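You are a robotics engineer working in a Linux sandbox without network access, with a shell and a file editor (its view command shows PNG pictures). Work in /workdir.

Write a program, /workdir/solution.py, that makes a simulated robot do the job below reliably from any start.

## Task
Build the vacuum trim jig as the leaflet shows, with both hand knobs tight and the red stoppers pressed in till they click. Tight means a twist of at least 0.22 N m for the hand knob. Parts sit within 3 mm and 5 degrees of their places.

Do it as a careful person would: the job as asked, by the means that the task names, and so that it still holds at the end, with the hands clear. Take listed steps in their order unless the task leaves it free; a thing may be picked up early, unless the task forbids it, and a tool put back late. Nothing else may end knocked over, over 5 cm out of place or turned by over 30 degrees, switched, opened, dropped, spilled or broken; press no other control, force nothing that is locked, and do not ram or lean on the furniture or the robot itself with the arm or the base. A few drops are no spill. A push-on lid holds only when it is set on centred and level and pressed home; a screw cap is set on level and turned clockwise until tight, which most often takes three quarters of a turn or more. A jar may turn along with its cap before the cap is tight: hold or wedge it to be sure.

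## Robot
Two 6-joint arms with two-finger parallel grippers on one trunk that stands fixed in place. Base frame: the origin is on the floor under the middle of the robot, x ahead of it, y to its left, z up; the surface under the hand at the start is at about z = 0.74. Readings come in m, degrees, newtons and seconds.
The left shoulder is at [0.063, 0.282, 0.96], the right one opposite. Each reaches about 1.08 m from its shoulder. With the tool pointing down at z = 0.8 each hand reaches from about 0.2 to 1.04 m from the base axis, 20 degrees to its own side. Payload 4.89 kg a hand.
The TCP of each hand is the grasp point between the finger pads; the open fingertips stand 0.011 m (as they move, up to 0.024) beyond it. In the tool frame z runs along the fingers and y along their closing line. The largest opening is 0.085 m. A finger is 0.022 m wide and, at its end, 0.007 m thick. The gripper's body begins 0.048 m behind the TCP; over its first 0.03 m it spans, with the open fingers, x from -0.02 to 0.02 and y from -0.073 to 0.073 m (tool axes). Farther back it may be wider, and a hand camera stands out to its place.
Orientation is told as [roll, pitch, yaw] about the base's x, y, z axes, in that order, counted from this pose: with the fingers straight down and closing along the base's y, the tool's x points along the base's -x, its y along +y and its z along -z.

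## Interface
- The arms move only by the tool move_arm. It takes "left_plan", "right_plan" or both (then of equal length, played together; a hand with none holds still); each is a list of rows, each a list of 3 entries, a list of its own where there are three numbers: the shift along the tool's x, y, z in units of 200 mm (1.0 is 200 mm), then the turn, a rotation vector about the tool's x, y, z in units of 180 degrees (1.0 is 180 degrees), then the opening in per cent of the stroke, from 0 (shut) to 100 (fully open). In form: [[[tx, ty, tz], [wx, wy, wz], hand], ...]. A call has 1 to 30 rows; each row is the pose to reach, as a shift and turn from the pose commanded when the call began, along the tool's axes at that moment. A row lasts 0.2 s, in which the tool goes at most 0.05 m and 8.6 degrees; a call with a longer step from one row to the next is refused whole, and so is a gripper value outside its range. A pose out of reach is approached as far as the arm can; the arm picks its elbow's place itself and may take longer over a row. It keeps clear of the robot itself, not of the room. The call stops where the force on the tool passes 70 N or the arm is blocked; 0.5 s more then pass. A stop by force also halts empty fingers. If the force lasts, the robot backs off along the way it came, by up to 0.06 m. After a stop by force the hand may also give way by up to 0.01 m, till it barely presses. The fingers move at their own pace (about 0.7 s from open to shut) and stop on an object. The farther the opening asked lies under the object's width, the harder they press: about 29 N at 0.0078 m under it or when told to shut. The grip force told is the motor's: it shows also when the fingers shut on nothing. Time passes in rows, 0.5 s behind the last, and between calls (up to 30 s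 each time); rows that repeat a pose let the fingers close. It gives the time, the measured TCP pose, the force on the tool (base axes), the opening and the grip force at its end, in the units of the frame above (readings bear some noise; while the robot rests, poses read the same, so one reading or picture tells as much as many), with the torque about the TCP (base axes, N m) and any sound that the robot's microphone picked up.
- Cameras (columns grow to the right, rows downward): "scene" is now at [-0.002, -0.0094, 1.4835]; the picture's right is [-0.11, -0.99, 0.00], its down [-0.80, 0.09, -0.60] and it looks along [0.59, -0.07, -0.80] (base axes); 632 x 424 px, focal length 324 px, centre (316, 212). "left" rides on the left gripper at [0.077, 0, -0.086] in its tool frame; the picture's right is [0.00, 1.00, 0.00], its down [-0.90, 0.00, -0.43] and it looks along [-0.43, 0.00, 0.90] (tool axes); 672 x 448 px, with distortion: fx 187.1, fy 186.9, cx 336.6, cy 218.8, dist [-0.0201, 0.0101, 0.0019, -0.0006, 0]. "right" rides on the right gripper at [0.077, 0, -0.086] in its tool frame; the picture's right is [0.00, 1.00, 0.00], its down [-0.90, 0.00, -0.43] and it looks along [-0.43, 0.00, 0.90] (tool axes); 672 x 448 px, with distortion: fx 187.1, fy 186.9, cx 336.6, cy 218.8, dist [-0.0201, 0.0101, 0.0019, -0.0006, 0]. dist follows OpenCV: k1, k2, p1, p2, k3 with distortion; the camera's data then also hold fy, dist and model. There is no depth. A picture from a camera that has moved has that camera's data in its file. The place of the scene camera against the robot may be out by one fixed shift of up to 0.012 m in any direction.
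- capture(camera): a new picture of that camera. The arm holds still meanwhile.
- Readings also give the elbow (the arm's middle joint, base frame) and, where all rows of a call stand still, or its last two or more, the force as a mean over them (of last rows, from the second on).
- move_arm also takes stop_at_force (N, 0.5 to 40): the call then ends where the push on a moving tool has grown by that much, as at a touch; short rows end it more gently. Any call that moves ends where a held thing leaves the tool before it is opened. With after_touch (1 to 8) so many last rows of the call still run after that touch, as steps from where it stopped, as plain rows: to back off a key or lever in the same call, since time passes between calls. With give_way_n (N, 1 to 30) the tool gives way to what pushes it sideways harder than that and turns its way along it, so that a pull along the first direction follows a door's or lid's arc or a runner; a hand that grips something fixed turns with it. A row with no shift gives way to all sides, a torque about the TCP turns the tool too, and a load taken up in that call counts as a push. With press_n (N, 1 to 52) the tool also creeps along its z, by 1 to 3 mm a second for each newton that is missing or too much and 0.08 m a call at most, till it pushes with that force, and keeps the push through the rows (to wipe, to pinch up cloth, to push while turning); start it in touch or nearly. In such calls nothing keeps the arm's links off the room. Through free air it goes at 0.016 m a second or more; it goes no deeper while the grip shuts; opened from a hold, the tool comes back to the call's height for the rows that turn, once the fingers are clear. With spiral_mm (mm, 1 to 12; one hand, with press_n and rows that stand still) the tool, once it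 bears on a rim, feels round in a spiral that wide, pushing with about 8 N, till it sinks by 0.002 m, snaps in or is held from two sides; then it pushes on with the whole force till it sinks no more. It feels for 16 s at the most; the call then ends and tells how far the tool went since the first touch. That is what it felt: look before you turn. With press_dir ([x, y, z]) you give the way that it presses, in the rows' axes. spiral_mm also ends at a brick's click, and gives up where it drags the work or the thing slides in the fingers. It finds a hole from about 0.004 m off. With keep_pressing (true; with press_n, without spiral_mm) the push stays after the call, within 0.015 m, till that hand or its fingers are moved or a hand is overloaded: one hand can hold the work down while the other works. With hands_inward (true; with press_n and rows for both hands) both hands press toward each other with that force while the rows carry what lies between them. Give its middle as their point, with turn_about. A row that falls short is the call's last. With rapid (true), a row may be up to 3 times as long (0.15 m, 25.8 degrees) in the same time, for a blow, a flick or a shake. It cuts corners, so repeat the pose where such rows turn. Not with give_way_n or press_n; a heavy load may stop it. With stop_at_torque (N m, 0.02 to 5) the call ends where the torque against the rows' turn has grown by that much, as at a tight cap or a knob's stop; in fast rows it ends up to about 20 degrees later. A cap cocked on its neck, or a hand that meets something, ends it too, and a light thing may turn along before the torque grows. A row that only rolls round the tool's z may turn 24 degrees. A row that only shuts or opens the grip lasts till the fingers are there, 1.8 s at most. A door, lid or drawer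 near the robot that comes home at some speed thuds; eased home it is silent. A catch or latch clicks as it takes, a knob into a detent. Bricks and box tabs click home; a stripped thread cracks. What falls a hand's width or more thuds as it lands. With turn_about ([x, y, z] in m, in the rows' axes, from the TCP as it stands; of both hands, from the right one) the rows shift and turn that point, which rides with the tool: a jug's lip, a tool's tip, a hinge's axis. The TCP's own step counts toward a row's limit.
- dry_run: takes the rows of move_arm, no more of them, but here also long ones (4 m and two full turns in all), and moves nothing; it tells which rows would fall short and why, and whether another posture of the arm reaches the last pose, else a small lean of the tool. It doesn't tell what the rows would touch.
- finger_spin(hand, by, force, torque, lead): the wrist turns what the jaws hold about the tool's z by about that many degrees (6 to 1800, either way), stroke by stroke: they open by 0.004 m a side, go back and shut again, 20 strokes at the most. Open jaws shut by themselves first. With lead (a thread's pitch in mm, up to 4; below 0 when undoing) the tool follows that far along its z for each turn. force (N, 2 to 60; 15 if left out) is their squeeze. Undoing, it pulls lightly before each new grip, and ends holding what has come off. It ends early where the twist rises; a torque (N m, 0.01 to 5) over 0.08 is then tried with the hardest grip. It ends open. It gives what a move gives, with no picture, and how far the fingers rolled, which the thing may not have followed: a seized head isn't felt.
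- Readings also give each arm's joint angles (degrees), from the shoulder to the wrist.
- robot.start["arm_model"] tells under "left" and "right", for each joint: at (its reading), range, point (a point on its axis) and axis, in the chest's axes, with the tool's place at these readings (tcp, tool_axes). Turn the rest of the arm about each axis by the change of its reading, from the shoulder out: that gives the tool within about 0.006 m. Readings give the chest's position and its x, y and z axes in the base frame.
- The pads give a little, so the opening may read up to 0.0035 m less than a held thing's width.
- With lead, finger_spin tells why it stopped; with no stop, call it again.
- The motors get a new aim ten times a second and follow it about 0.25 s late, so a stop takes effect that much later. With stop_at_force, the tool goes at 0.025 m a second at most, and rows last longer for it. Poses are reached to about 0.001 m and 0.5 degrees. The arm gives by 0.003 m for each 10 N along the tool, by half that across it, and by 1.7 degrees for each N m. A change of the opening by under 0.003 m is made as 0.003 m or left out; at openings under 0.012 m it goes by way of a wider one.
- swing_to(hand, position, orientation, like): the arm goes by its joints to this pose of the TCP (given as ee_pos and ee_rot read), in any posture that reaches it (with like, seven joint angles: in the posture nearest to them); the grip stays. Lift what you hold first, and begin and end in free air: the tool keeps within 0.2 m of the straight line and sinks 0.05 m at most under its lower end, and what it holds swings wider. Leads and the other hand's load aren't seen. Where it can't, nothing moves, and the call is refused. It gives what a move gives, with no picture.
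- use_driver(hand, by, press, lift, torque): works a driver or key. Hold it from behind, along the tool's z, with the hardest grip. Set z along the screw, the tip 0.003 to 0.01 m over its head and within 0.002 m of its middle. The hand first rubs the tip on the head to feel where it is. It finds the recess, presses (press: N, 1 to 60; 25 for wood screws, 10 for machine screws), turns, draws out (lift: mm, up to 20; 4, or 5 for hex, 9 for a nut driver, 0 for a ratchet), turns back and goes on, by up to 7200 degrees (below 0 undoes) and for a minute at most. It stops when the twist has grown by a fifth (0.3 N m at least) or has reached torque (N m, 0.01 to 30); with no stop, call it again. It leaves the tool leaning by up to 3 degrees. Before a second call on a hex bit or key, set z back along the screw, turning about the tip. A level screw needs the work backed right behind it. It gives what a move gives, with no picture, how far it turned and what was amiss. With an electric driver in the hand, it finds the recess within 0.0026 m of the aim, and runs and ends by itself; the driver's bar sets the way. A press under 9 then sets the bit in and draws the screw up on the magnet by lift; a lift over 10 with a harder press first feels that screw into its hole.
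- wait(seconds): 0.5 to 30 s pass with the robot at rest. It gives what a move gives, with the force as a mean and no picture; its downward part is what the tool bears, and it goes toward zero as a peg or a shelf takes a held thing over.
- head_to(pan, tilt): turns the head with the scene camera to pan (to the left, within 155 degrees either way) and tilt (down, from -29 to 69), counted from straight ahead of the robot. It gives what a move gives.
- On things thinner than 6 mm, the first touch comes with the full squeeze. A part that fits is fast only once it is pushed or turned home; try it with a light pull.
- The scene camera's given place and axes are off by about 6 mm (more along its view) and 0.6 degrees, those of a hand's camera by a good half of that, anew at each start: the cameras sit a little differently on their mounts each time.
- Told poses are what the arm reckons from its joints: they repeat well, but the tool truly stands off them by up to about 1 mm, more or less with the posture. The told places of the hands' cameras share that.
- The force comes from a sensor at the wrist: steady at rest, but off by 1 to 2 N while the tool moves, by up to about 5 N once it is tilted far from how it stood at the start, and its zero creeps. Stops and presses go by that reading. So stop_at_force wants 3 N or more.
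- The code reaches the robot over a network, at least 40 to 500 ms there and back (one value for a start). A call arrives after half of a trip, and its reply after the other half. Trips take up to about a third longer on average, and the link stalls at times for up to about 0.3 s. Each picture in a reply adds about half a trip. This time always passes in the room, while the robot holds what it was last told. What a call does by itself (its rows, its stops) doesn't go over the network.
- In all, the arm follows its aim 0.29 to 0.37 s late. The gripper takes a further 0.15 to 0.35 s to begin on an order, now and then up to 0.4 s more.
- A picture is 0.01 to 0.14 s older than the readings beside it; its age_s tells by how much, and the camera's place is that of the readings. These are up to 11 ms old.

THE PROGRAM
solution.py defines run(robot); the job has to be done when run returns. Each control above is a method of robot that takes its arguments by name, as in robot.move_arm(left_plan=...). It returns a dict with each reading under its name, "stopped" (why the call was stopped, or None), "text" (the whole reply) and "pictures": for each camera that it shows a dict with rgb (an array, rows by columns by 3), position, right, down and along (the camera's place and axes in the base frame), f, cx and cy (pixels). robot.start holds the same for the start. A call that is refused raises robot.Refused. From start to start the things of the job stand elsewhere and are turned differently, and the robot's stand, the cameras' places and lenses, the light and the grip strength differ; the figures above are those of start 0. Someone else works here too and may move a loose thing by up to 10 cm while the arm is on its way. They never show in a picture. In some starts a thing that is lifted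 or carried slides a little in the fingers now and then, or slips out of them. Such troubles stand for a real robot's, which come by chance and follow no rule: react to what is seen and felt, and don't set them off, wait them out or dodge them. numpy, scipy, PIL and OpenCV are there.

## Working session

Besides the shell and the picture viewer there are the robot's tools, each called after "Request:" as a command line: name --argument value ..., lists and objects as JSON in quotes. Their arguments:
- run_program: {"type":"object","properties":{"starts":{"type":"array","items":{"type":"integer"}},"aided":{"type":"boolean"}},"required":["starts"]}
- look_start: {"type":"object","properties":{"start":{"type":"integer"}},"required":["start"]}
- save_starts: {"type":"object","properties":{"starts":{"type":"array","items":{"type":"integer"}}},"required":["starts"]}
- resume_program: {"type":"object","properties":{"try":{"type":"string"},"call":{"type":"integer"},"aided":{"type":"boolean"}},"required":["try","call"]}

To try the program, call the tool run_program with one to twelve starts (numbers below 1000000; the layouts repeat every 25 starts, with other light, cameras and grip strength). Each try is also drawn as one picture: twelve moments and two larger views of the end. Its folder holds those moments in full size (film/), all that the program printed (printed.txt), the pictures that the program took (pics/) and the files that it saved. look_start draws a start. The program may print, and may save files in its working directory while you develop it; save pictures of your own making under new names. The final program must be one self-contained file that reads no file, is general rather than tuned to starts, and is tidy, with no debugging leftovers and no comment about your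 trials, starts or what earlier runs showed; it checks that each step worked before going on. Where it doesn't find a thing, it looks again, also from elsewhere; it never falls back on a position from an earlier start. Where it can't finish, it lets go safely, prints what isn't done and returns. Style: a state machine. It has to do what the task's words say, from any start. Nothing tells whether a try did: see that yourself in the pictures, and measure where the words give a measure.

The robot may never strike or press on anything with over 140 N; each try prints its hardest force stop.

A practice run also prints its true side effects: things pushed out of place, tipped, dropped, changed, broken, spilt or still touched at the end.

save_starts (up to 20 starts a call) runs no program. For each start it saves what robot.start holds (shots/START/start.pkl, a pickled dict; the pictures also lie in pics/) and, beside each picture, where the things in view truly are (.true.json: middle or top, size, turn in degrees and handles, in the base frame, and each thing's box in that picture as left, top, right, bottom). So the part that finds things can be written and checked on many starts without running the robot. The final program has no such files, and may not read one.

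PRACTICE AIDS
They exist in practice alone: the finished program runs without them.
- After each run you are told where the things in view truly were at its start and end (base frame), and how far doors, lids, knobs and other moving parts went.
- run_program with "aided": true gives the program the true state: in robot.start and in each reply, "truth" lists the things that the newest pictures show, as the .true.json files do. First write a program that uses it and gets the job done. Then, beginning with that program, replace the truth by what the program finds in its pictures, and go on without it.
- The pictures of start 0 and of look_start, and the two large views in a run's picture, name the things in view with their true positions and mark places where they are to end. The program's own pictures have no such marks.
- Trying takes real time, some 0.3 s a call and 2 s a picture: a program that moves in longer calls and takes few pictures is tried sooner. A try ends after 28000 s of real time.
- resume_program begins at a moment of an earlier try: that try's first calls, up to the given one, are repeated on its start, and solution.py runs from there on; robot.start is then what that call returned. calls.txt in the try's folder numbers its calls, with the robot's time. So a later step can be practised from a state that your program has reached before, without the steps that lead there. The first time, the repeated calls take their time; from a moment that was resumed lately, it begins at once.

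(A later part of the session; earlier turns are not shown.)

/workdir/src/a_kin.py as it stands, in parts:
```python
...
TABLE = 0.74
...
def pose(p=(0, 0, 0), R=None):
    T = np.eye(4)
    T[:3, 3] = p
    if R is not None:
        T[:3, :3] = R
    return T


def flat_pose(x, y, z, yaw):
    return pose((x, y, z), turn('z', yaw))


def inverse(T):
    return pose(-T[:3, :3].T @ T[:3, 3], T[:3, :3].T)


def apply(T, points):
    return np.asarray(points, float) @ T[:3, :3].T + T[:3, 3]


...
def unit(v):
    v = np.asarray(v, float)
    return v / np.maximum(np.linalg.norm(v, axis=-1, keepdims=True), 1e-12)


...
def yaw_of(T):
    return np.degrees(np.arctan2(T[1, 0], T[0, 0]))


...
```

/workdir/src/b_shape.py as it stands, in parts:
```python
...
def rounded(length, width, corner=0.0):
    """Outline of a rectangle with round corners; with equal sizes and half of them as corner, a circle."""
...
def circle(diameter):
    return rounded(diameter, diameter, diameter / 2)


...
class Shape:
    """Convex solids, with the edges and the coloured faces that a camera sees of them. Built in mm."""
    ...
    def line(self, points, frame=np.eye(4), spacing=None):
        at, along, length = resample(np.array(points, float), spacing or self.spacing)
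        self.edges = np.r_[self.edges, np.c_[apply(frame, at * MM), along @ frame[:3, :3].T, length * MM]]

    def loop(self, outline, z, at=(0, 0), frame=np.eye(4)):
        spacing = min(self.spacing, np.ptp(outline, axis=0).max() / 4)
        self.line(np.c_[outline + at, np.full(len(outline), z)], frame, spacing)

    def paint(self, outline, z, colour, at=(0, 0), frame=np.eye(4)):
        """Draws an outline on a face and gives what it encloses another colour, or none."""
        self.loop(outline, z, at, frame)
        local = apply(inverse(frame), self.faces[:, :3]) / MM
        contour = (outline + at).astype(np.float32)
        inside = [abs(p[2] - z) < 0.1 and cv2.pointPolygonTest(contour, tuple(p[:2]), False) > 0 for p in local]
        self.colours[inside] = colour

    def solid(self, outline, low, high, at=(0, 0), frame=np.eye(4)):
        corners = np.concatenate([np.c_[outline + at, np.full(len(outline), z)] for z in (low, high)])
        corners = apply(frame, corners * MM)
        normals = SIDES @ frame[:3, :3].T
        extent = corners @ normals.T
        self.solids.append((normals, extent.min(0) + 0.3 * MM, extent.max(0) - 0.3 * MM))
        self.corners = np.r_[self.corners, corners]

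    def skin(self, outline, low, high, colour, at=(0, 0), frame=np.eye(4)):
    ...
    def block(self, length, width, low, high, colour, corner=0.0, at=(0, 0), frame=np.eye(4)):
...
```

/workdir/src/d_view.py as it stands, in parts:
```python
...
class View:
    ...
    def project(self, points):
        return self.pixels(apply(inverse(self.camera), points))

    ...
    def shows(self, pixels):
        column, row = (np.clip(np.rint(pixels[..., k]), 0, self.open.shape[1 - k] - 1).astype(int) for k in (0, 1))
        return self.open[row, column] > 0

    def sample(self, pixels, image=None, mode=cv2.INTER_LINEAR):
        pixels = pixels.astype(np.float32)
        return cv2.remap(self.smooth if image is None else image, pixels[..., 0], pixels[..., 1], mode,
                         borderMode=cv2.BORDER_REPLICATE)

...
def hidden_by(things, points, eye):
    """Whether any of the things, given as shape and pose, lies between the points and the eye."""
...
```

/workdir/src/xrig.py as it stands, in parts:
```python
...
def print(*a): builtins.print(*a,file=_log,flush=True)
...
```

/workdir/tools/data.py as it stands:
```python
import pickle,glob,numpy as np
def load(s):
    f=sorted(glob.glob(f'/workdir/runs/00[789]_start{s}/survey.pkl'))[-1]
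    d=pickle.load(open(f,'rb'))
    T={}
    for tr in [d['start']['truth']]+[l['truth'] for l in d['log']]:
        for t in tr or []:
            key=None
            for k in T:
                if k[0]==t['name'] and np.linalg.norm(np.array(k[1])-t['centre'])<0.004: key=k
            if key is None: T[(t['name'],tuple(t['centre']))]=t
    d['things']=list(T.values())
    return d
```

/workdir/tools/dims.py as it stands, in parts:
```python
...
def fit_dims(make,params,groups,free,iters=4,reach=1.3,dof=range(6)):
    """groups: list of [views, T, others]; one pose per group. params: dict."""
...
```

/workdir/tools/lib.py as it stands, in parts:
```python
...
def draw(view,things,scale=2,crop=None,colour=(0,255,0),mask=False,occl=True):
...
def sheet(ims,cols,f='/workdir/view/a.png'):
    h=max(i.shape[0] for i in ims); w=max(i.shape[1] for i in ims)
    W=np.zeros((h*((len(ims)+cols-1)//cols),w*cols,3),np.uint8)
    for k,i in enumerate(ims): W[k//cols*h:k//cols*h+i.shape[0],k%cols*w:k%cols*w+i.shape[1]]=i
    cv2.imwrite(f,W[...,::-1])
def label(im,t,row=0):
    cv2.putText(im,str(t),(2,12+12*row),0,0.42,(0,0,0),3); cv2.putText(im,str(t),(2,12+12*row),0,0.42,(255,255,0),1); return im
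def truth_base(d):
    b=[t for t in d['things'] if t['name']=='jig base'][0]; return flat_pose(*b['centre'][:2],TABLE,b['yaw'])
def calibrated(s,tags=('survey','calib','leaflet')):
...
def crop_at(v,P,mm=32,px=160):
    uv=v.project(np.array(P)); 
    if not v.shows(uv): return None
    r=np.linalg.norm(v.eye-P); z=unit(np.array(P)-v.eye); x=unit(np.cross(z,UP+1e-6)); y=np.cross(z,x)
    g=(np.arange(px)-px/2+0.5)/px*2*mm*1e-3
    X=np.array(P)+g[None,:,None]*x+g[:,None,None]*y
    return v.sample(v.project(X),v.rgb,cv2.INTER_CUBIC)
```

```bash
cd /workdir; python - <<'E'
import sys; sys.path.insert(0,'tools')
from lib import *
R=np.eye(3)
ims=[]
def pic(n):
    d=pickle.load(open(f'/workdir/runs/005_start10/{n}.pkl','rb')); return list(d['pictures'].values())[0]
rows=[]
for s in range(25):
    d=load(s); B=truth_base(d)
    for t in d['things']:
        if t['name'] in('tooling ball','flanged bushing','dowel pin','spacer ring','hand knob','red stopper') or 'stopper' in t['name']:
            if t['tilt']>3 or t['foot_top_z'][0]>0.743: rows.append((t['name'],t['tilt'],s,(apply(inverse(B),t['centre'])*1e3).round().astype(int).tolist(),t['foot_top_z']))
for r in sorted(rows): print(*r)
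E
```

```text
dowel pin 90 14 [113, -240, 5] [0.738, 0.752]
flanged bushing 0 2 [140, -147, 16] [0.744, 0.768]
flanged bushing 0 8 [139, -148, 16] [0.744, 0.768]
flanged bushing 0 11 [140, -148, 16] [0.744, 0.768]
flanged bushing 77 18 [107, -240, 10] [0.732, 0.768]
flanged bushing 77 22 [191, -139, 10] [0.732, 0.768]
flanged bushing 77 24 [107, -237, 10] [0.732, 0.768]
hand knob 0 12 [28, -196, 34] [0.759, 0.789]
hand knob 56 7 [202, -189, 15] [0.729, 0.782]
hand knob 56 8 [298, -217, 16] [0.729, 0.782]
hand knob 72 23 [-183, -207, 16] [0.731, 0.782]
hand knob 90 3 [25, 246, 29] [0.755, 0.783]
hand knob 90 18 [290, -124, 19] [0.736, 0.782]
hand knob 90 21 [158, -235, 15] [0.735, 0.776]
hand knob 102 1 [113, -239, 9] [0.737, 0.762]
hand knob 102 1 [266, 32, 9] [0.737, 0.762]
hand knob 102 2 [-21, -130, 28] [0.756, 0.781]
hand knob 102 3 [-78, 258, 28] [0.756, 0.781]
hand knob 102 4 [-137, -206, 28] [0.756, 0.781]
hand knob 102 4 [-81, -237, 9] [0.737, 0.762]
hand knob 102 5 [26, -175, 28] [0.756, 0.781]
hand knob 102 6 [-91, -139, 28] [0.756, 0.781]
hand knob 102 6 [116, -153, 28] [0.756, 0.781]
hand knob 102 7 [102, -158, 28] [0.756, 0.781]
hand knob 102 9 [291, -206, 9] [0.737, 0.762]
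hand knob 102 10 [-124, -251, 9] [0.737, 0.762]
hand knob 102 12 [185, 110, 9] [0.737, 0.762]
hand knob 102 15 [-230, -214, 9] [0.737, 0.762]
hand knob 102 18 [219, -215, 9] [0.737, 0.762]
hand knob 102 19 [-136, -185, 28] [0.756, 0.781]
hand knob 102 23 [246, -231, 9] [0.737, 0.762]
hand knob 102 24 [22, 148, 9] [0.737, 0.762]
hand knob 180 15 [235, -161, 15] [0.74, 0.77]
hand knob 180 21 [-185, -185, 15] [0.74, 0.77]
hand knob 180 22 [260, -186, 15] [0.74, 0.77]
port stopper 0 1 [84, -148, 19] [0.749, 0.77]
port stopper 69 12 [143, -112, 8] [0.735, 0.762]
port stopper 180 3 [90, 116, 10] [0.74, 0.761]
spacer ring 0 0 [-163, -138, 24] [0.759, 0.769]
spacer ring 0 0 [-147, -192, 24] [0.759, 0.769]
spacer ring 0 1 [-156, -195, 24] [0.759, 0.769]
spacer ring 0 1 [-62, -153, 24] [0.759, 0.769]
spacer ring 0 3 [137, 238, 24] [0.759, 0.769]
spacer ring 0 5 [-358, -171, 23] [0.758, 0.768]
spacer ring 0 5 [139, -155, 24] [0.759, 0.769]
spacer ring 0 6 [-115, -187, 24] [0.759, 0.769]
spacer ring 0 6 [-74, -189, 24] [0.759, 0.769]
spacer ring 0 9 [89, -168, 24] [0.759, 0.769]
spacer ring 0 13 [42, -165, 24] [0.759, 0.769]
spacer ring 0 14 [-75, -207, 24] [0.759, 0.769]
spacer ring 0 15 [-132, -206, 24] [0.759, 0.769]
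spacer ring 0 16 [134, -160, 24] [0.759, 0.769]
spacer ring 0 21 [-41, -130, 24] [0.759, 0.769]
spacer ring 0 23 [-57, -204, 24] [0.759, 0.769]
spacer ring 0 24 [-66, -145, 24] [0.759, 0.769]
spacer ring 90 2 [-354, -156, 10] [0.736, 0.765]
spacer ring 180 3 [323, 45, 5] [0.74, 0.75]
tooling ball 0 1 [-84, -196, 25] [0.745, 0.785]
tooling ball 0 11 [-84, -196, 25] [0.745, 0.785]
tooling ball 0 17 [-84, -148, 25] [0.745, 0.785]
tooling ball 4 13 [-100, -122, 25] [0.744, 0.786]
tooling ball 5 14 [-176, -141, 25] [0.744, 0.786]
tooling ball 34 10 [129, -106, 18] [0.736, 0.781]
tooling ball 43 10 [-141, -110, 17] [0.734, 0.779]
tooling ball 45 5 [-62, -110, 16] [0.735, 0.777]
tooling ball 45 16 [105, -111, 16] [0.735, 0.777]
tooling ball 45 22 [-75, -110, 16] [0.734, 0.778]
tooling ball 92 0 [202, -180, 8] [0.738, 0.758]
```

```bash
cd /workdir; cat > tools/odd.py <<'E'
from lib import *
def show(sel,n=5,px=190,mm=32,f='/workdir/view/a.png',cols=10):
    ims=[]
    for s,name,tilt in sel:
        d=calibrated(s)
        t=[t for t in d['things'] if name in t['name'] and t['tilt']==tilt][0]; P=np.array(t['centre'])
        vs=sorted([v for v in d['views'] if v.shows(v.project(P))],key=lambda v:np.linalg.norm(v.eye-P))[:n]
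        row=[label(crop_at(v,P,mm,px),f'{s} {name} {tilt}') for v in vs]
        ims+=row+[np.zeros((px,px,3),np.uint8)]*(n-len(row))
    sheet(ims,cols,f)
if __name__=='__main__':
    show([(0,'ball',92),(5,'ball',45),(14,'ball',5),(1,'ball',0),(14,'dowel',90),(18,'bush',77),(22,'bush',77),(12,'stopper',69),(3,'stopper',180),(2,'ring',90),(4,'knob',102),(23,'knob',72),(3,'knob',90),(18,'knob',90),(21,'knob',90),(7,'knob',56),(12,'knob',0),(22,'knob',180)])
E
python tools/odd.py
```

```text
(no output)
```

View /workdir/view/a.png

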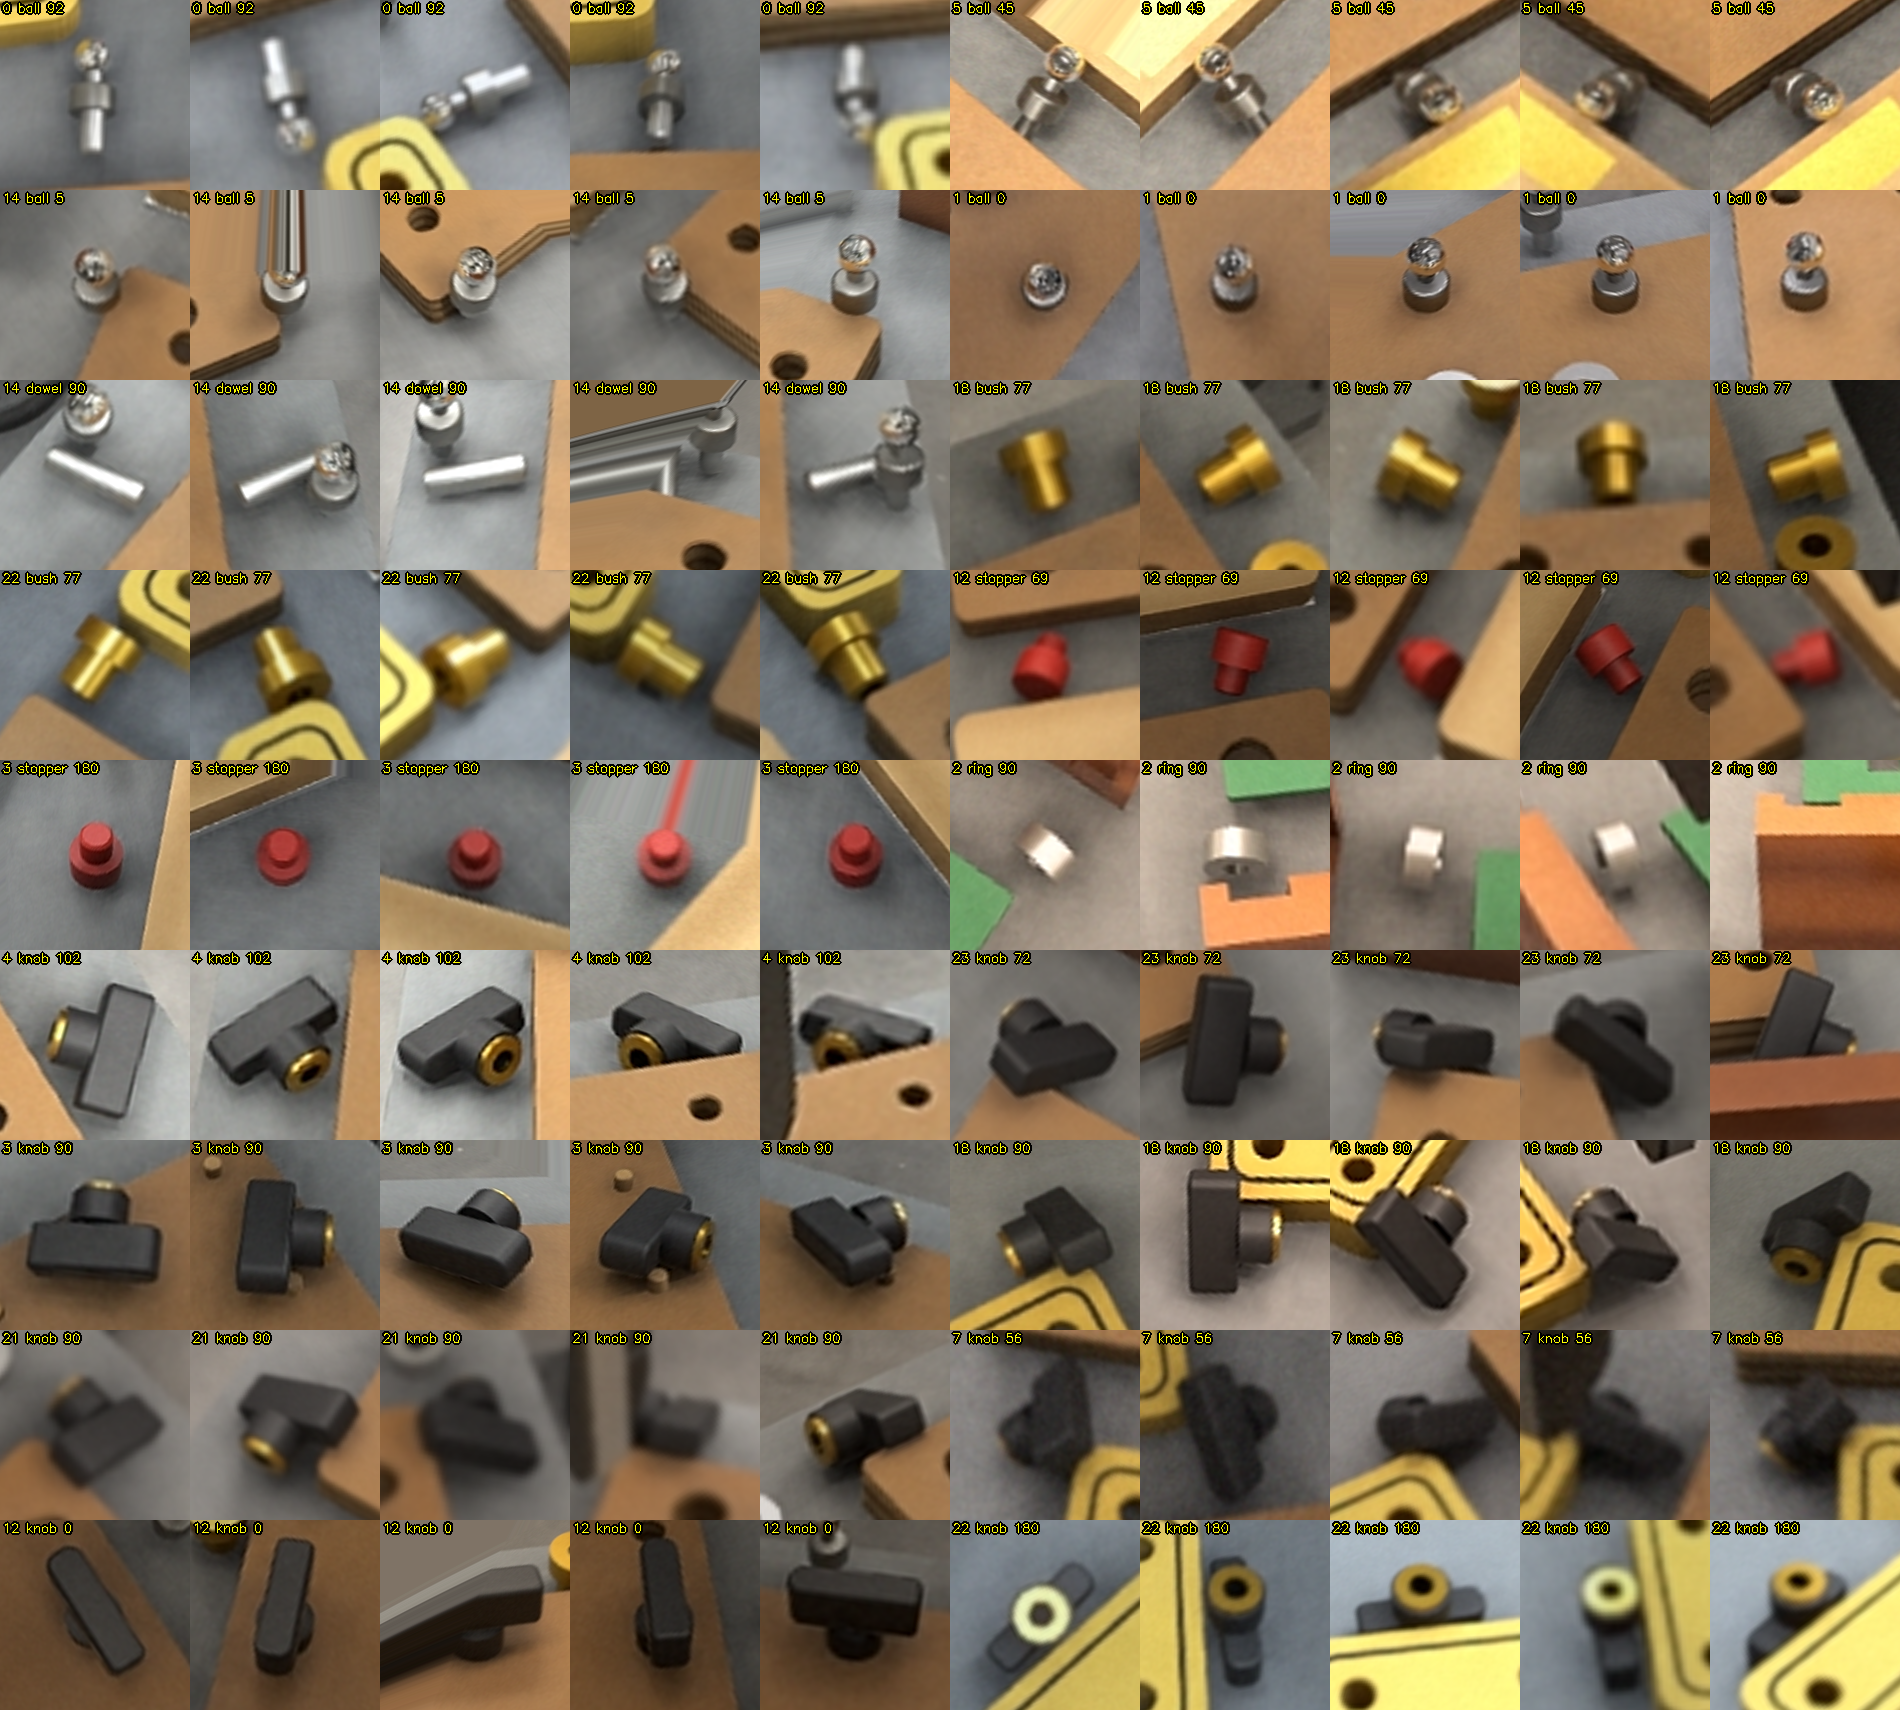

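```bash
cd /workdir; cat > tools/dim_parts.py <<'E'
from dims import *
def S(sp):
    s=Shape(sp); s.skin=lambda *a,**k:None; return s
def longwall(L,W,H,dw,dd,dx):
    s=S(3.0); y=W/2
    s.solid(rounded(L,W),0,H)
    for z in (0,H): s.line([(-L/2,-y,z),(L/2,-y,z)])
    for x in (-1,1):
        for z in (0,H): s.line([(x*L/2,-y,z),(x*L/2,y,z)])
        for yy in (-y,y): s.line([(x*L/2,yy,0),(x*L/2,yy,H)])
    xs=[-L/2]+[c+k*dw/2 for c in (-dx,0,dx) for k in (-1,1)]+[L/2]
    for i in range(7):
        yy=y-dd*(i%2); s.line([(xs[i],yy,H),(xs[i+1],yy,H)],spacing=2.1)
    for x in xs[1:-1]: s.line([(x,y-dd,H),(x,y,H)],spacing=2.1); s.line([(x,y,0),(x,y,H)])
    return s
def cross(T,W,H):
    s=S(2.7); s.block(T,W,0,H,'wood'); return s
def baffle(T,W,H,hd,hy,hz):
    s=cross(T,W,H)
    for x in (-1,1):
        for y in (-1,1): s.line(np.c_[circle(hd)+(-hz,y*hy),np.full(53,x*T/2)],ALONG_X,2.9)
    return s
def hose(T,W,H,hz,d1,l1,d2,l2,hd):
    s=cross(T,W,H); s.rod(d1,T/2,T/2+l1,'brass',(-hz,0),ALONG_X); s.rod(d2,T/2+l1,T/2+l2,'brass',(-hz,0),ALONG_X); s.loop(circle(hd),-T/2,(-hz,0),ALONG_X); return s
def gasket(L,W,H,wl,ww,sx,sl,sw,hx,hd):
    s=S(3.0); s.block(L,W,0,H,'g'); s.loop(rounded(wl,ww),H)
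    for x in (-1,1): s.loop(rounded(sl,sw),H,(x*sx,0)); s.loop(circle(hd),H,(x*hx,0))
    return s
def nest(L,W,H,c,ll,lw,lc,lt,hx,hd,px,py,pd,bl,bw,bh,bc,dx,dd):
    s=S(3.0); s.block(L,W,0,H,'g',c); s.block(bl,bw,H,bh,'g',bc)
    for k in (-1,1):
        s.loop(rounded(ll+k*lt,lw+k*lt,lc+k*lt/2),H+0.2); s.loop(circle(hd),H,(k*hx,0)); s.loop(circle(pd),H,(k*px,py)); s.loop(circle(dd),bh,(k*dx,0))
    return s
def crown(L,W,H,c,ll,lw,lc,lt,hx,hd):
    s=S(2.5); s.block(L,W,0,H,'g',c)
    for k in (-1,1): s.loop(rounded(ll+k*lt,lw+k*lt,lc+k*lt/2),H+0.2); s.loop(circle(hd),H,(k*hx,0))
    return s
def rack(L,W,H,c,y,x1,x2,x3,d1,d2,d4,d5,pd,ph):
    s=S(3.0); s.block(L,W,0,H,'g',c)
    for k in (-1,1):
        for x,dd in ((-x3,d1),(-x2,d2),(x2,d4),(x3,d5)): s.loop(circle(dd),H,(x,k*y))
        for x in (-x1,x1): s.rod(pd,H,ph,'g',(x,k*y))
    return s
def ball(sd,sh,cd,ch,nd,bd,bz):
    s=S(1.7); s.rod(sd,0,sh,'s'); s.rod(cd,sh,ch,'s'); s.rod(nd,ch,28.5,'s'); s.ball(bd,bz,'s'); return s
def step(sd,sh,cd,ch,hd=None):
    s=S(1.7); s.rod(sd,0,sh,'s'); s.rod(cd,sh,ch,'s')
    if hd: s.loop(circle(hd),ch)
    return s
def ring(d,h,hd=None):
    s=S(1.7); s.rod(d,0,h,'s')
    if hd: s.loop(circle(hd),h)
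    return s
K={'long wall':(longwall,dict(L=260,W=16,H=63,dw=16,dd=5,dx=115)),'plain end wall':(cross,dict(T=15,W=97,H=55)),
'holed baffle':(baffle,dict(T=15,W=97,H=55,hd=26,hy=21,hz=28)),'hose end wall':(hose,dict(T=15,W=97,H=55,hz=28,d1=19,l1=4,d2=12,l2=22,hd=8)),
'fiber gasket':(gasket,dict(L=260,W=120,H=4,wl=132,ww=88,sx=101.5,sl=13,sw=88,hx=80,hd=10)),
'resin nest':(nest,dict(L=270,W=128,H=12,c=10,ll=250,lw=108,lc=14,lt=2.5,hx=80,hd=10,px=62,py=-32,pd=12.4,bl=96,bw=42,bh=28,bc=10,dx=28,dd=10.8)),
'crown block':(crown,dict(L=96,W=42,H=22,c=10,ll=82,lw=28,lc=7,lt=2,hx=28,hd=11)),
'small parts board':(rack,dict(L=340,W=90,H=19,c=5,y=24,x1=28,x2=84,x3=140,d1=11,d2=9,d4=13,d5=17,pd=6,ph=25)),
'tooling ball':(ball,dict(sd=8,sh=14,cd=16,ch=24,nd=6,bd=12,bz=34)),'flanged bushing':(step,dict(sd=16,sh=15,cd=24,ch=24,hd=9)),
'port stopper':(step,dict(sd=12,sh=9,cd=18,ch=21)),'spacer ring':(ring,dict(d=22,h=10,hd=9)),'dowel pin':(ring,dict(d=10,h=34))}
D={s:calibrated(s) for s in (1,3,4,5,10,11,12,14,18)}
ims=[]
for name in (sys.argv[1:] or K):
    make,P=K[name]; groups=[]
    for s,d in D.items():
        ts=[t for t in d['things'] if t['name']==name and t['tilt']==0]
        if name=='small parts board' and s!=3: ts=[dict(centre=apply(d['base'],(0,-0.172,0)),yaw=yaw_of(d['base']),foot_top_z=[TABLE])]
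        for t in ts:
            T=flat_pose(*t['centre'][:2],t['foot_top_z'][0],t['yaw'])
            if name=='hose end wall': T=T@pose((-0.011,0,0))
            vs=[v for v in d['views'] if np.linalg.norm((v.eye-T[:3,3])[:2])<(0.22 if len(P)>7 or 'wall' in name or 'baf' in name else 0.16)]
            groups.append([vs,T])
    print(name,len(groups))
    import io,contextlib
    with contextlib.redirect_stdout(io.StringIO()):
        fit_dims(make,P,groups,list(P)[:1],2,3,dof=(0,1,5))
        P=fit_dims(make,P,groups,list(P),3,2.2,dof=(0,1,5))
    P=fit_dims(make,P,groups,list(P),1,1.3,dof=(0,1,5))
    vs,T=groups[3]; v=min(vs,key=lambda v:np.linalg.norm(v.eye-T[:3,3]-(0.07,0,0))-v.shows(v.project(T[:3,3])))
    sh=make(**P); uv=v.project(apply(T,sh.corners)); lo=uv.min(0)-8; hi=uv.max(0)+8; sc=480/max(hi-lo)
    ims.append(draw(v,[(sh,T)],sc,(*lo,*hi),colour=(255,0,255)))
sheet(ims,4)
E
python tools/dim_parts.py
```

```text
long wall 18
rms 0.370 {'L': 259.88, 'W': 16.07, 'H': 63.34, 'dw': 15.85, 'dd': 4.97, 'dx': 114.94}
plain end wall 9
rms 0.381 {'T': 15.07, 'W': 97.0, 'H': 54.96}
holed baffle 9
rms 0.417 {'T': 15.0, 'W': 97.0, 'H': 55.04, 'hd': 23.74, 'hy': 21.93, 'hz': 24.27}
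hose end wall 9
rms 0.440 {'T': 15.0, 'W': 96.79, 'H': 54.97, 'hz': 26.5, 'd1': 17.53, 'l1': 4.7, 'd2': 11.63, 'l2': 21.68, 'hd': 7.42}
fiber gasket 9
rms 0.367 {'L': 260.0, 'W': 120.0, 'H': 3.99, 'wl': 131.96, 'ww': 88.06, 'sx': 100.6, 'sl': 12.82, 'sw': 87.88, 'hx': 79.95, 'hd': 9.53}
resin nest 9
rms 0.348 {'L': 270.11, 'W': 127.74, 'H': 12.22, 'c': 10.0, 'll': 248.18, 'lw': 108.01, 'lc': 14.5, 'lt': 2.8, 'hx': 80.03, 'hd': 9.85, 'px': 62.07, 'py': -31.99, 'pd': 11.98, 'bl': 96.0, 'bw': 42.0, 'bh': 27.83, 'bc': 10.0, 'dx': 27.99, 'dd': 10.49}
crown block 9
rms 0.301 {'L': 96.0, 'W': 42.0, 'H': 22.08, 'c': 10.0, 'll': 81.98, 'lw': 28.0, 'lc': 8.36, 'lt': 2.33, 'hx': 27.94, 'hd': 11.03}
small parts board 8
rms 0.361 {'L': 340.0, 'W': 90.0, 'H': 18.81, 'c': 5.0, 'y': 24.08, 'x1': 28.04, 'x2': 84.0, 'x3': 140.02, 'd1': 11.57, 'd2': 9.57, 'd4': 12.67, 'd5': 17.76, 'pd': 6.1, 'ph': 24.74}
tooling ball 14
rms 0.545 {'sd': 7.32, 'sh': 13.59, 'cd': 15.39, 'ch': 23.99, 'nd': 5.83, 'bd': 12.1, 'bz': 33.97}
flanged bushing 16
rms 0.383 {'sd': 15.17, 'sh': 15.48, 'cd': 24.08, 'ch': 24.2, 'hd': 9.25}
port stopper 6
rms 0.415 {'sd': 9.96, 'sh': 9.26, 'cd': 17.36, 'ch': 21.16}
spacer ring 17
rms 0.337 {'d': 22.09, 'h': 10.31, 'hd': 8.5}
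dowel pin 17
rms 0.517 {'d': 8.49, 'h': 34.35}
```

View /workdir/view/a.png

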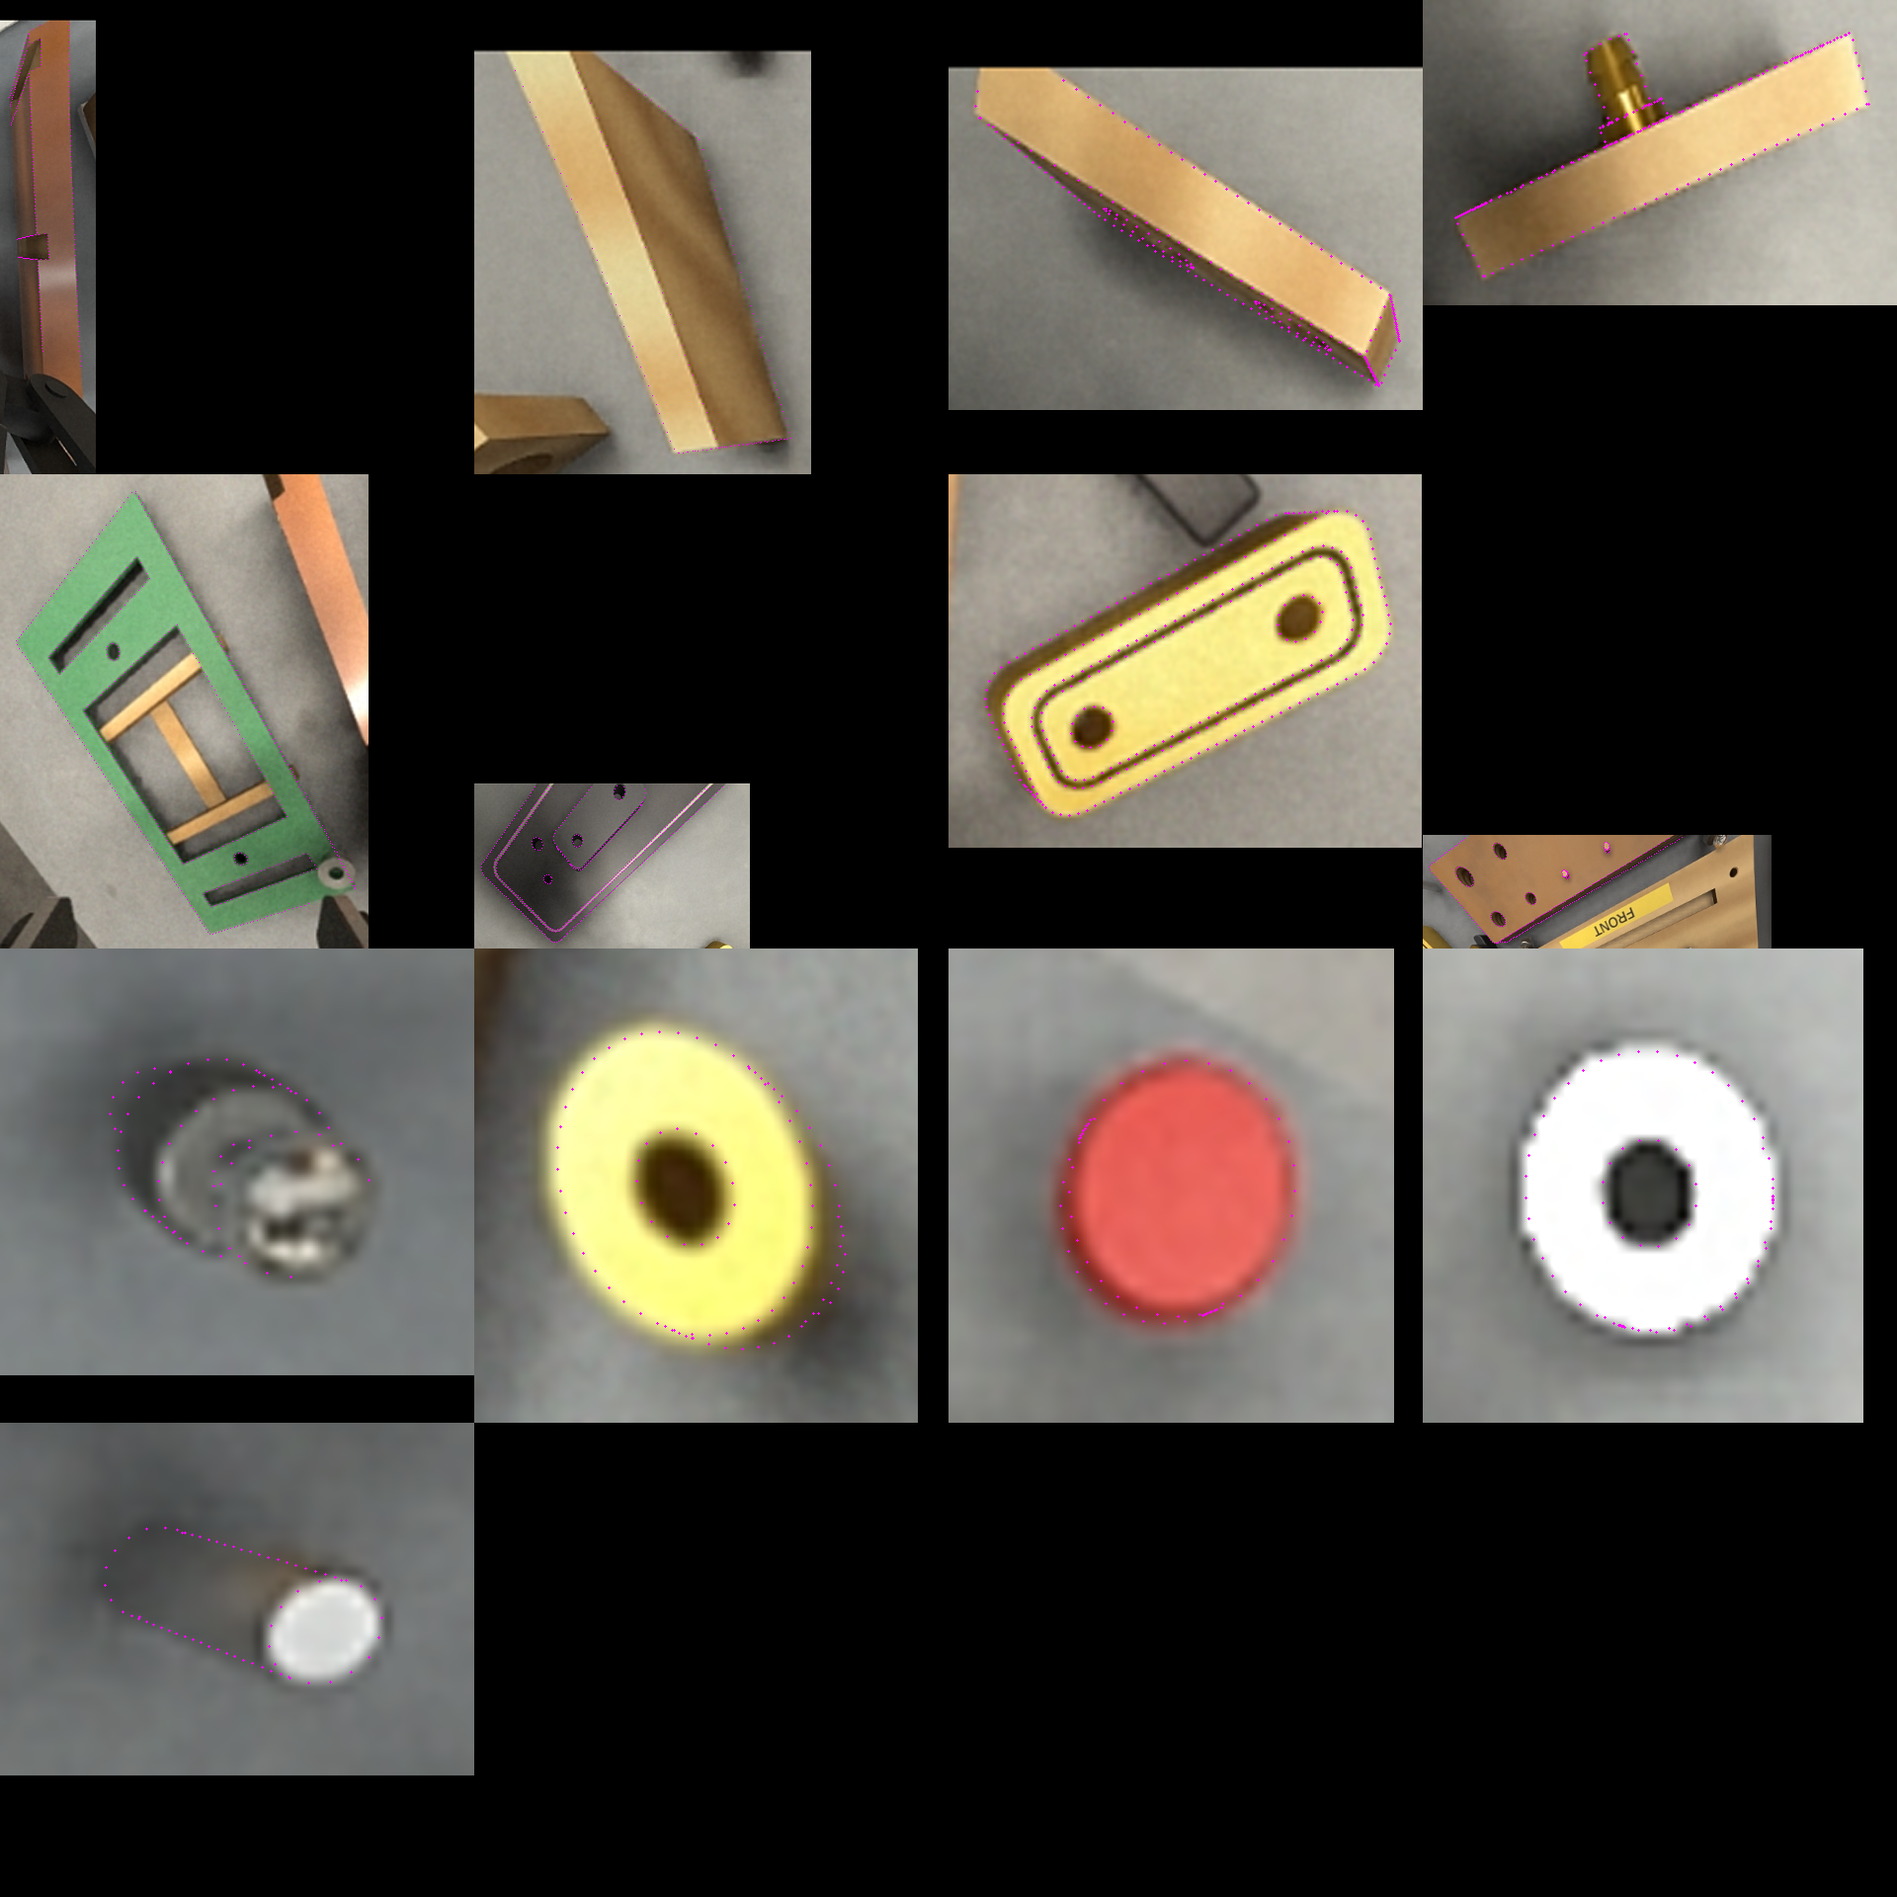

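```bash
cd /workdir; cat > src/c_parts.py <<'E'


# ---------------------------------------------------------------- the parts

def base_shape():
    shape = Shape(4.0)
    shape.block(350, 190, 3, 25, 'wood', corner=6)
    shape.paint(rounded(160.3, 20), 25, 'yellow', (0, -79))
    for side in (-1, 1):
        shape.paint(rounded(261.2, 17), 25, None, (0, 52 * side))
        shape.paint(circle(16.5), 25, None, (153 * side, 66))
        shape.paint(circle(8.5), 25, None, (153 * side, -66))
        shape.rod(7.7, 30, 112.5, None, (80 * side, 0))
    return shape


def rack_shape():
    shape = Shape(4.0)
    shape.block(340, 90, 0, 19, 'board', corner=5)
    for y in (-24, 24):
        for x, diameter in ((-140, 11.6), (-84, 9.6), (84, 12.7), (140, 17.8)):
            shape.paint(circle(diameter), 19, None, (x, y))
        for x in (-28, 28):
            shape.rod(6, 19, 25, None, (x, y))
    return shape


def long_wall_shape():
    shape = Shape(3.0)
    shape.solid(rounded(260, 11), 0, 63, (0, -2.5))
    shape.skin(rounded(260, 16), 0, 63, 'brown')
    top = [(-130, -8), (-130, 8)]
    for x in (-115, 0, 115):
        top += [(x - 8, 8), (x - 8, 3), (x + 8, 3), (x + 8, 8)]
    top += [(130, 8), (130, -8), (-130, -8)]
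    for a, b in zip(top, top[1:]):
        if a[1] == b[1] == 8:
            shape.solid(rounded(b[0] - a[0], 10), 0, 63, ((a[0] + b[0]) / 2, 3))
        if a[1] != 3:
            shape.line([(*a, 0), (*a, 63)])
        for z in (0, 63):
            shape.line([(*a, z), (*b, z)], spacing=2.0 if np.hypot(*np.subtract(a, b)) < 20 else 4.0)
    return shape


def cross_wall_shape(holes=False, nipple=False):
    shape = Shape(3.0)
    shape.block(15, 97, 0, 55, 'wood')
    if holes:
        for x in (-7.5, 7.5):
            for y in (-22, 22):
                shape.paint(circle(24), x, None, (-24.5, y), ALONG_X)
    if nipple:
        shape.paint(circle(7.5), -7.5, None, (-27, 0), ALONG_X)
        shape.rod(17.5, 7.5, 12, 'brass', (-27, 0), ALONG_X)
        shape.rod(11.5, 12, 29.3, 'brass', (-27, 0), ALONG_X)
    return shape


def gasket_shape():
    shape = Shape(4.0)
    shape.skin(rounded(260, 120), 0, 4, 'green')
    for z in (0, 4):
        shape.loop(rounded(260, 120), z)
        shape.paint(rounded(132, 88), z, None)
        for side in (-1, 1):
            shape.paint(rounded(13, 88), z, None, (100.5 * side, 0))
    for side in (-1, 1):
        for z in (0, 4):
            shape.paint(circle(9.6), z, None, (80 * side, 0))
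        shape.solid(rounded(260, 16), 0, 4, (0, 52 * side))
        shape.solid(rounded(28, 100), 0, 4, (80 * side, 0))
        shape.solid(rounded(23, 100), 0, 4, (118.5 * side, 0))
    return shape


def nest_shape():
    shape = Shape(4.0)
    shape.block(270, 128, 0, 12, 'black', corner=10)
    shape.block(96, 42, 12, 28, 'black', corner=10)
    shape.paint(rounded(250.8, 110.8, 15.9), 12, None)
    shape.paint(rounded(245.2, 105.2, 13.1), 12, 'black')
    for side in (-1, 1):
        shape.paint(circle(9.9), 12, None, (80 * side, 0))
        shape.paint(circle(12), 12, None, (62 * side, -32))
        shape.paint(circle(10.5), 28, None, (28 * side, 0))
    return shape


def crown_shape():
    shape = Shape(2.5)
    shape.block(96, 42, 0, 22, 'yellow', corner=10)
    shape.paint(rounded(84.3, 30.3, 9.5), 22, None)
    shape.paint(rounded(79.7, 25.7, 7.2), 22, 'yellow')
    for side in (-1, 1):
        for z in (0, 22):
            shape.paint(circle(11), z, None, (28 * side, 0))
    return shape


def turned_shape(colour, steps, bore=None):
    """A round part from its steps, each a diameter and the height of its top."""
    shape, low = Shape(1.8), 0
    for diameter, high in steps:
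        shape.rod(diameter, low, high, colour)
        low = high
    for z in (0, low) if bore else ():
        shape.paint(circle(bore), z, None)
    return shape


def ball_shape():
    shape = turned_shape('steel', [(7.5, 14), (15.5, 24), (6, 28.5)])
    shape.ball(12, 34, 'steel')
    return shape


def knob_shape():
    shape = Shape(2.2)
    shape.rod(18, 0, 2, 'brass')
    shape.paint(circle(8), 0, None)
    shape.rod(19.6, 2, 14, 'black')
    shape.block(44, 12, 14.3, 29.7, 'black', corner=3)
    return shape


SHAPES = {'base': base_shape(), 'rack': rack_shape(), 'long wall': long_wall_shape(),
          'plain wall': cross_wall_shape(), 'baffle': cross_wall_shape(holes=True),
          'hose wall': cross_wall_shape(nipple=True), 'gasket': gasket_shape(), 'nest': nest_shape(),
          'crown': crown_shape(), 'ball': ball_shape(), 'knob': knob_shape(),
          'bushing': turned_shape('brass', [(15.6, 15.5), (24, 24)], bore=9.3),
          'stopper': turned_shape('red', [(10.6, 9), (17.6, 21)]),
          'ring': turned_shape('steel', [(22, 10)], bore=8.6), 'dowel': turned_shape('steel', [(9.2, 34)])}
E
cat >> tools/lib.py <<'E'
NAMES={'jig base':'base','small parts board':'rack','long wall':'long wall','plain end wall':'plain wall','holed baffle':'baffle','hose end wall':'hose wall','fiber gasket':'gasket','resin nest':'nest','crown block':'crown','tooling ball':'ball','hand knob':'knob','flanged bushing':'bushing','port stopper':'stopper','spacer ring':'ring','dowel pin':'dowel'}
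def truth_poses(d):
    out=[]
    for t in d['things']:
        if t['name'] in NAMES and t['tilt']==0:
            T=flat_pose(*t['centre'][:2],t['foot_top_z'][0],t['yaw'])
            if t['name']=='hose end wall': T=T@pose((-0.011,0,0))
            if t['name']=='jig base': T=d['base']
            out.append((NAMES[t['name']],T))
    if not any(k=='rack' for k,T in out): out.append(('rack',d['base']@pose((0,-0.172,0))))
    return out
E
cat > tools/col0.py <<'E'
from lib import *
rec=[]
for s in range(25):
    d=calibrated(s); TP=truth_poses(d); things=[(SHAPES[k],T) for k,T in TP]
    G=apply(d['base']@flat_pose(0,0,0,180*(s==3)),np.array([(x,y,0) for x in np.arange(-.45,.45,.015) for y in np.arange(-.25,.18,.015)]))
    for i,v in enumerate(d['views']):
        uv=v.project(G); ok=v.shows(uv)&(np.linalg.norm((G-v.eye)[:,:2],axis=1)<0.3); ok[ok]=~hidden_by(things,G[ok],v.eye)
        if ok.sum()>30: rec.append((s,v.arm.hand,i,'table','table',v.sample(uv[ok][None])[0],np.ones(ok.sum())))
        for k,T in TP:
            sh=SHAPES[k]; P=apply(T,sh.faces[:,:3]); N=sh.faces[:,3:6]@T[:3,:3].T; c=(unit(v.eye-P)*N).sum(1)
            uv=v.project(P); ok=v.shows(uv)&(c>0.3)&(np.linalg.norm((P-v.eye)[:,:2],axis=1)<0.22)&(sh.colours!=None)
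            ok[ok]=~hidden_by(things,P[ok],v.eye)
            for col in set(sh.colours[ok]):
                m=ok&(sh.colours==col); idx=np.flatnonzero(m); idx=np.random.permutation(idx)[:60]
                rec.append((s,v.arm.hand,i,k,col,v.sample(uv[idx][None])[0],N[idx,2]))
pickle.dump(rec,open('/workdir/view/col.pkl','wb'))
for s in (2,5,12):
    print(s,[(r[1][0],np.median(r[5],0).round().astype(int).tolist()) for r in rec if r[0]==s and r[3]=='table'][::2])
E
python tools/col0.py
```

```text
2 [('l', [156, 140, 121]), ('l', [157, 144, 129]), ('l', [139, 120, 105]), ('l', [144, 130, 113]), ('l', [187, 170, 153]), ('l', [154, 140, 123]), ('l', [157, 141, 123]), ('l', [158, 145, 129]), ('l', [157, 142, 128]), ('l', [172, 157, 141]), ('r', [154, 148, 138]), ('r', [161, 155, 143]), ('r', [165, 158, 147]), ('r', [176, 167, 150])]
5 [('l', [171, 165, 151]), ('l', [166, 158, 141]), ('l', [158, 150, 134]), ('l', [187, 181, 169]), ('l', [170, 156, 141]), ('l', [175, 169, 154]), ('l', [163, 157, 145]), ('l', [186, 180, 168]), ('l', [188, 181, 168]), ('l', [172, 166, 155]), ('r', [165, 162, 152]), ('r', [178, 174, 164]), ('r', [159, 156, 147]), ('r', [178, 176, 166])]
12 [('l', [79, 75, 68]), ('l', [91, 88, 83]), ('l', [86, 81, 72]), ('l', [90, 88, 81]), ('l', [89, 85, 80]), ('l', [79, 75, 68]), ('l', [83, 79, 73]), ('l', [77, 75, 71]), ('r', [119, 114, 105]), ('r', [126, 120, 110]), ('r', [113, 108, 99]), ('r', [106, 100, 91]), ('r', [106, 101, 93]), ('r', [122, 114, 104])]
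```

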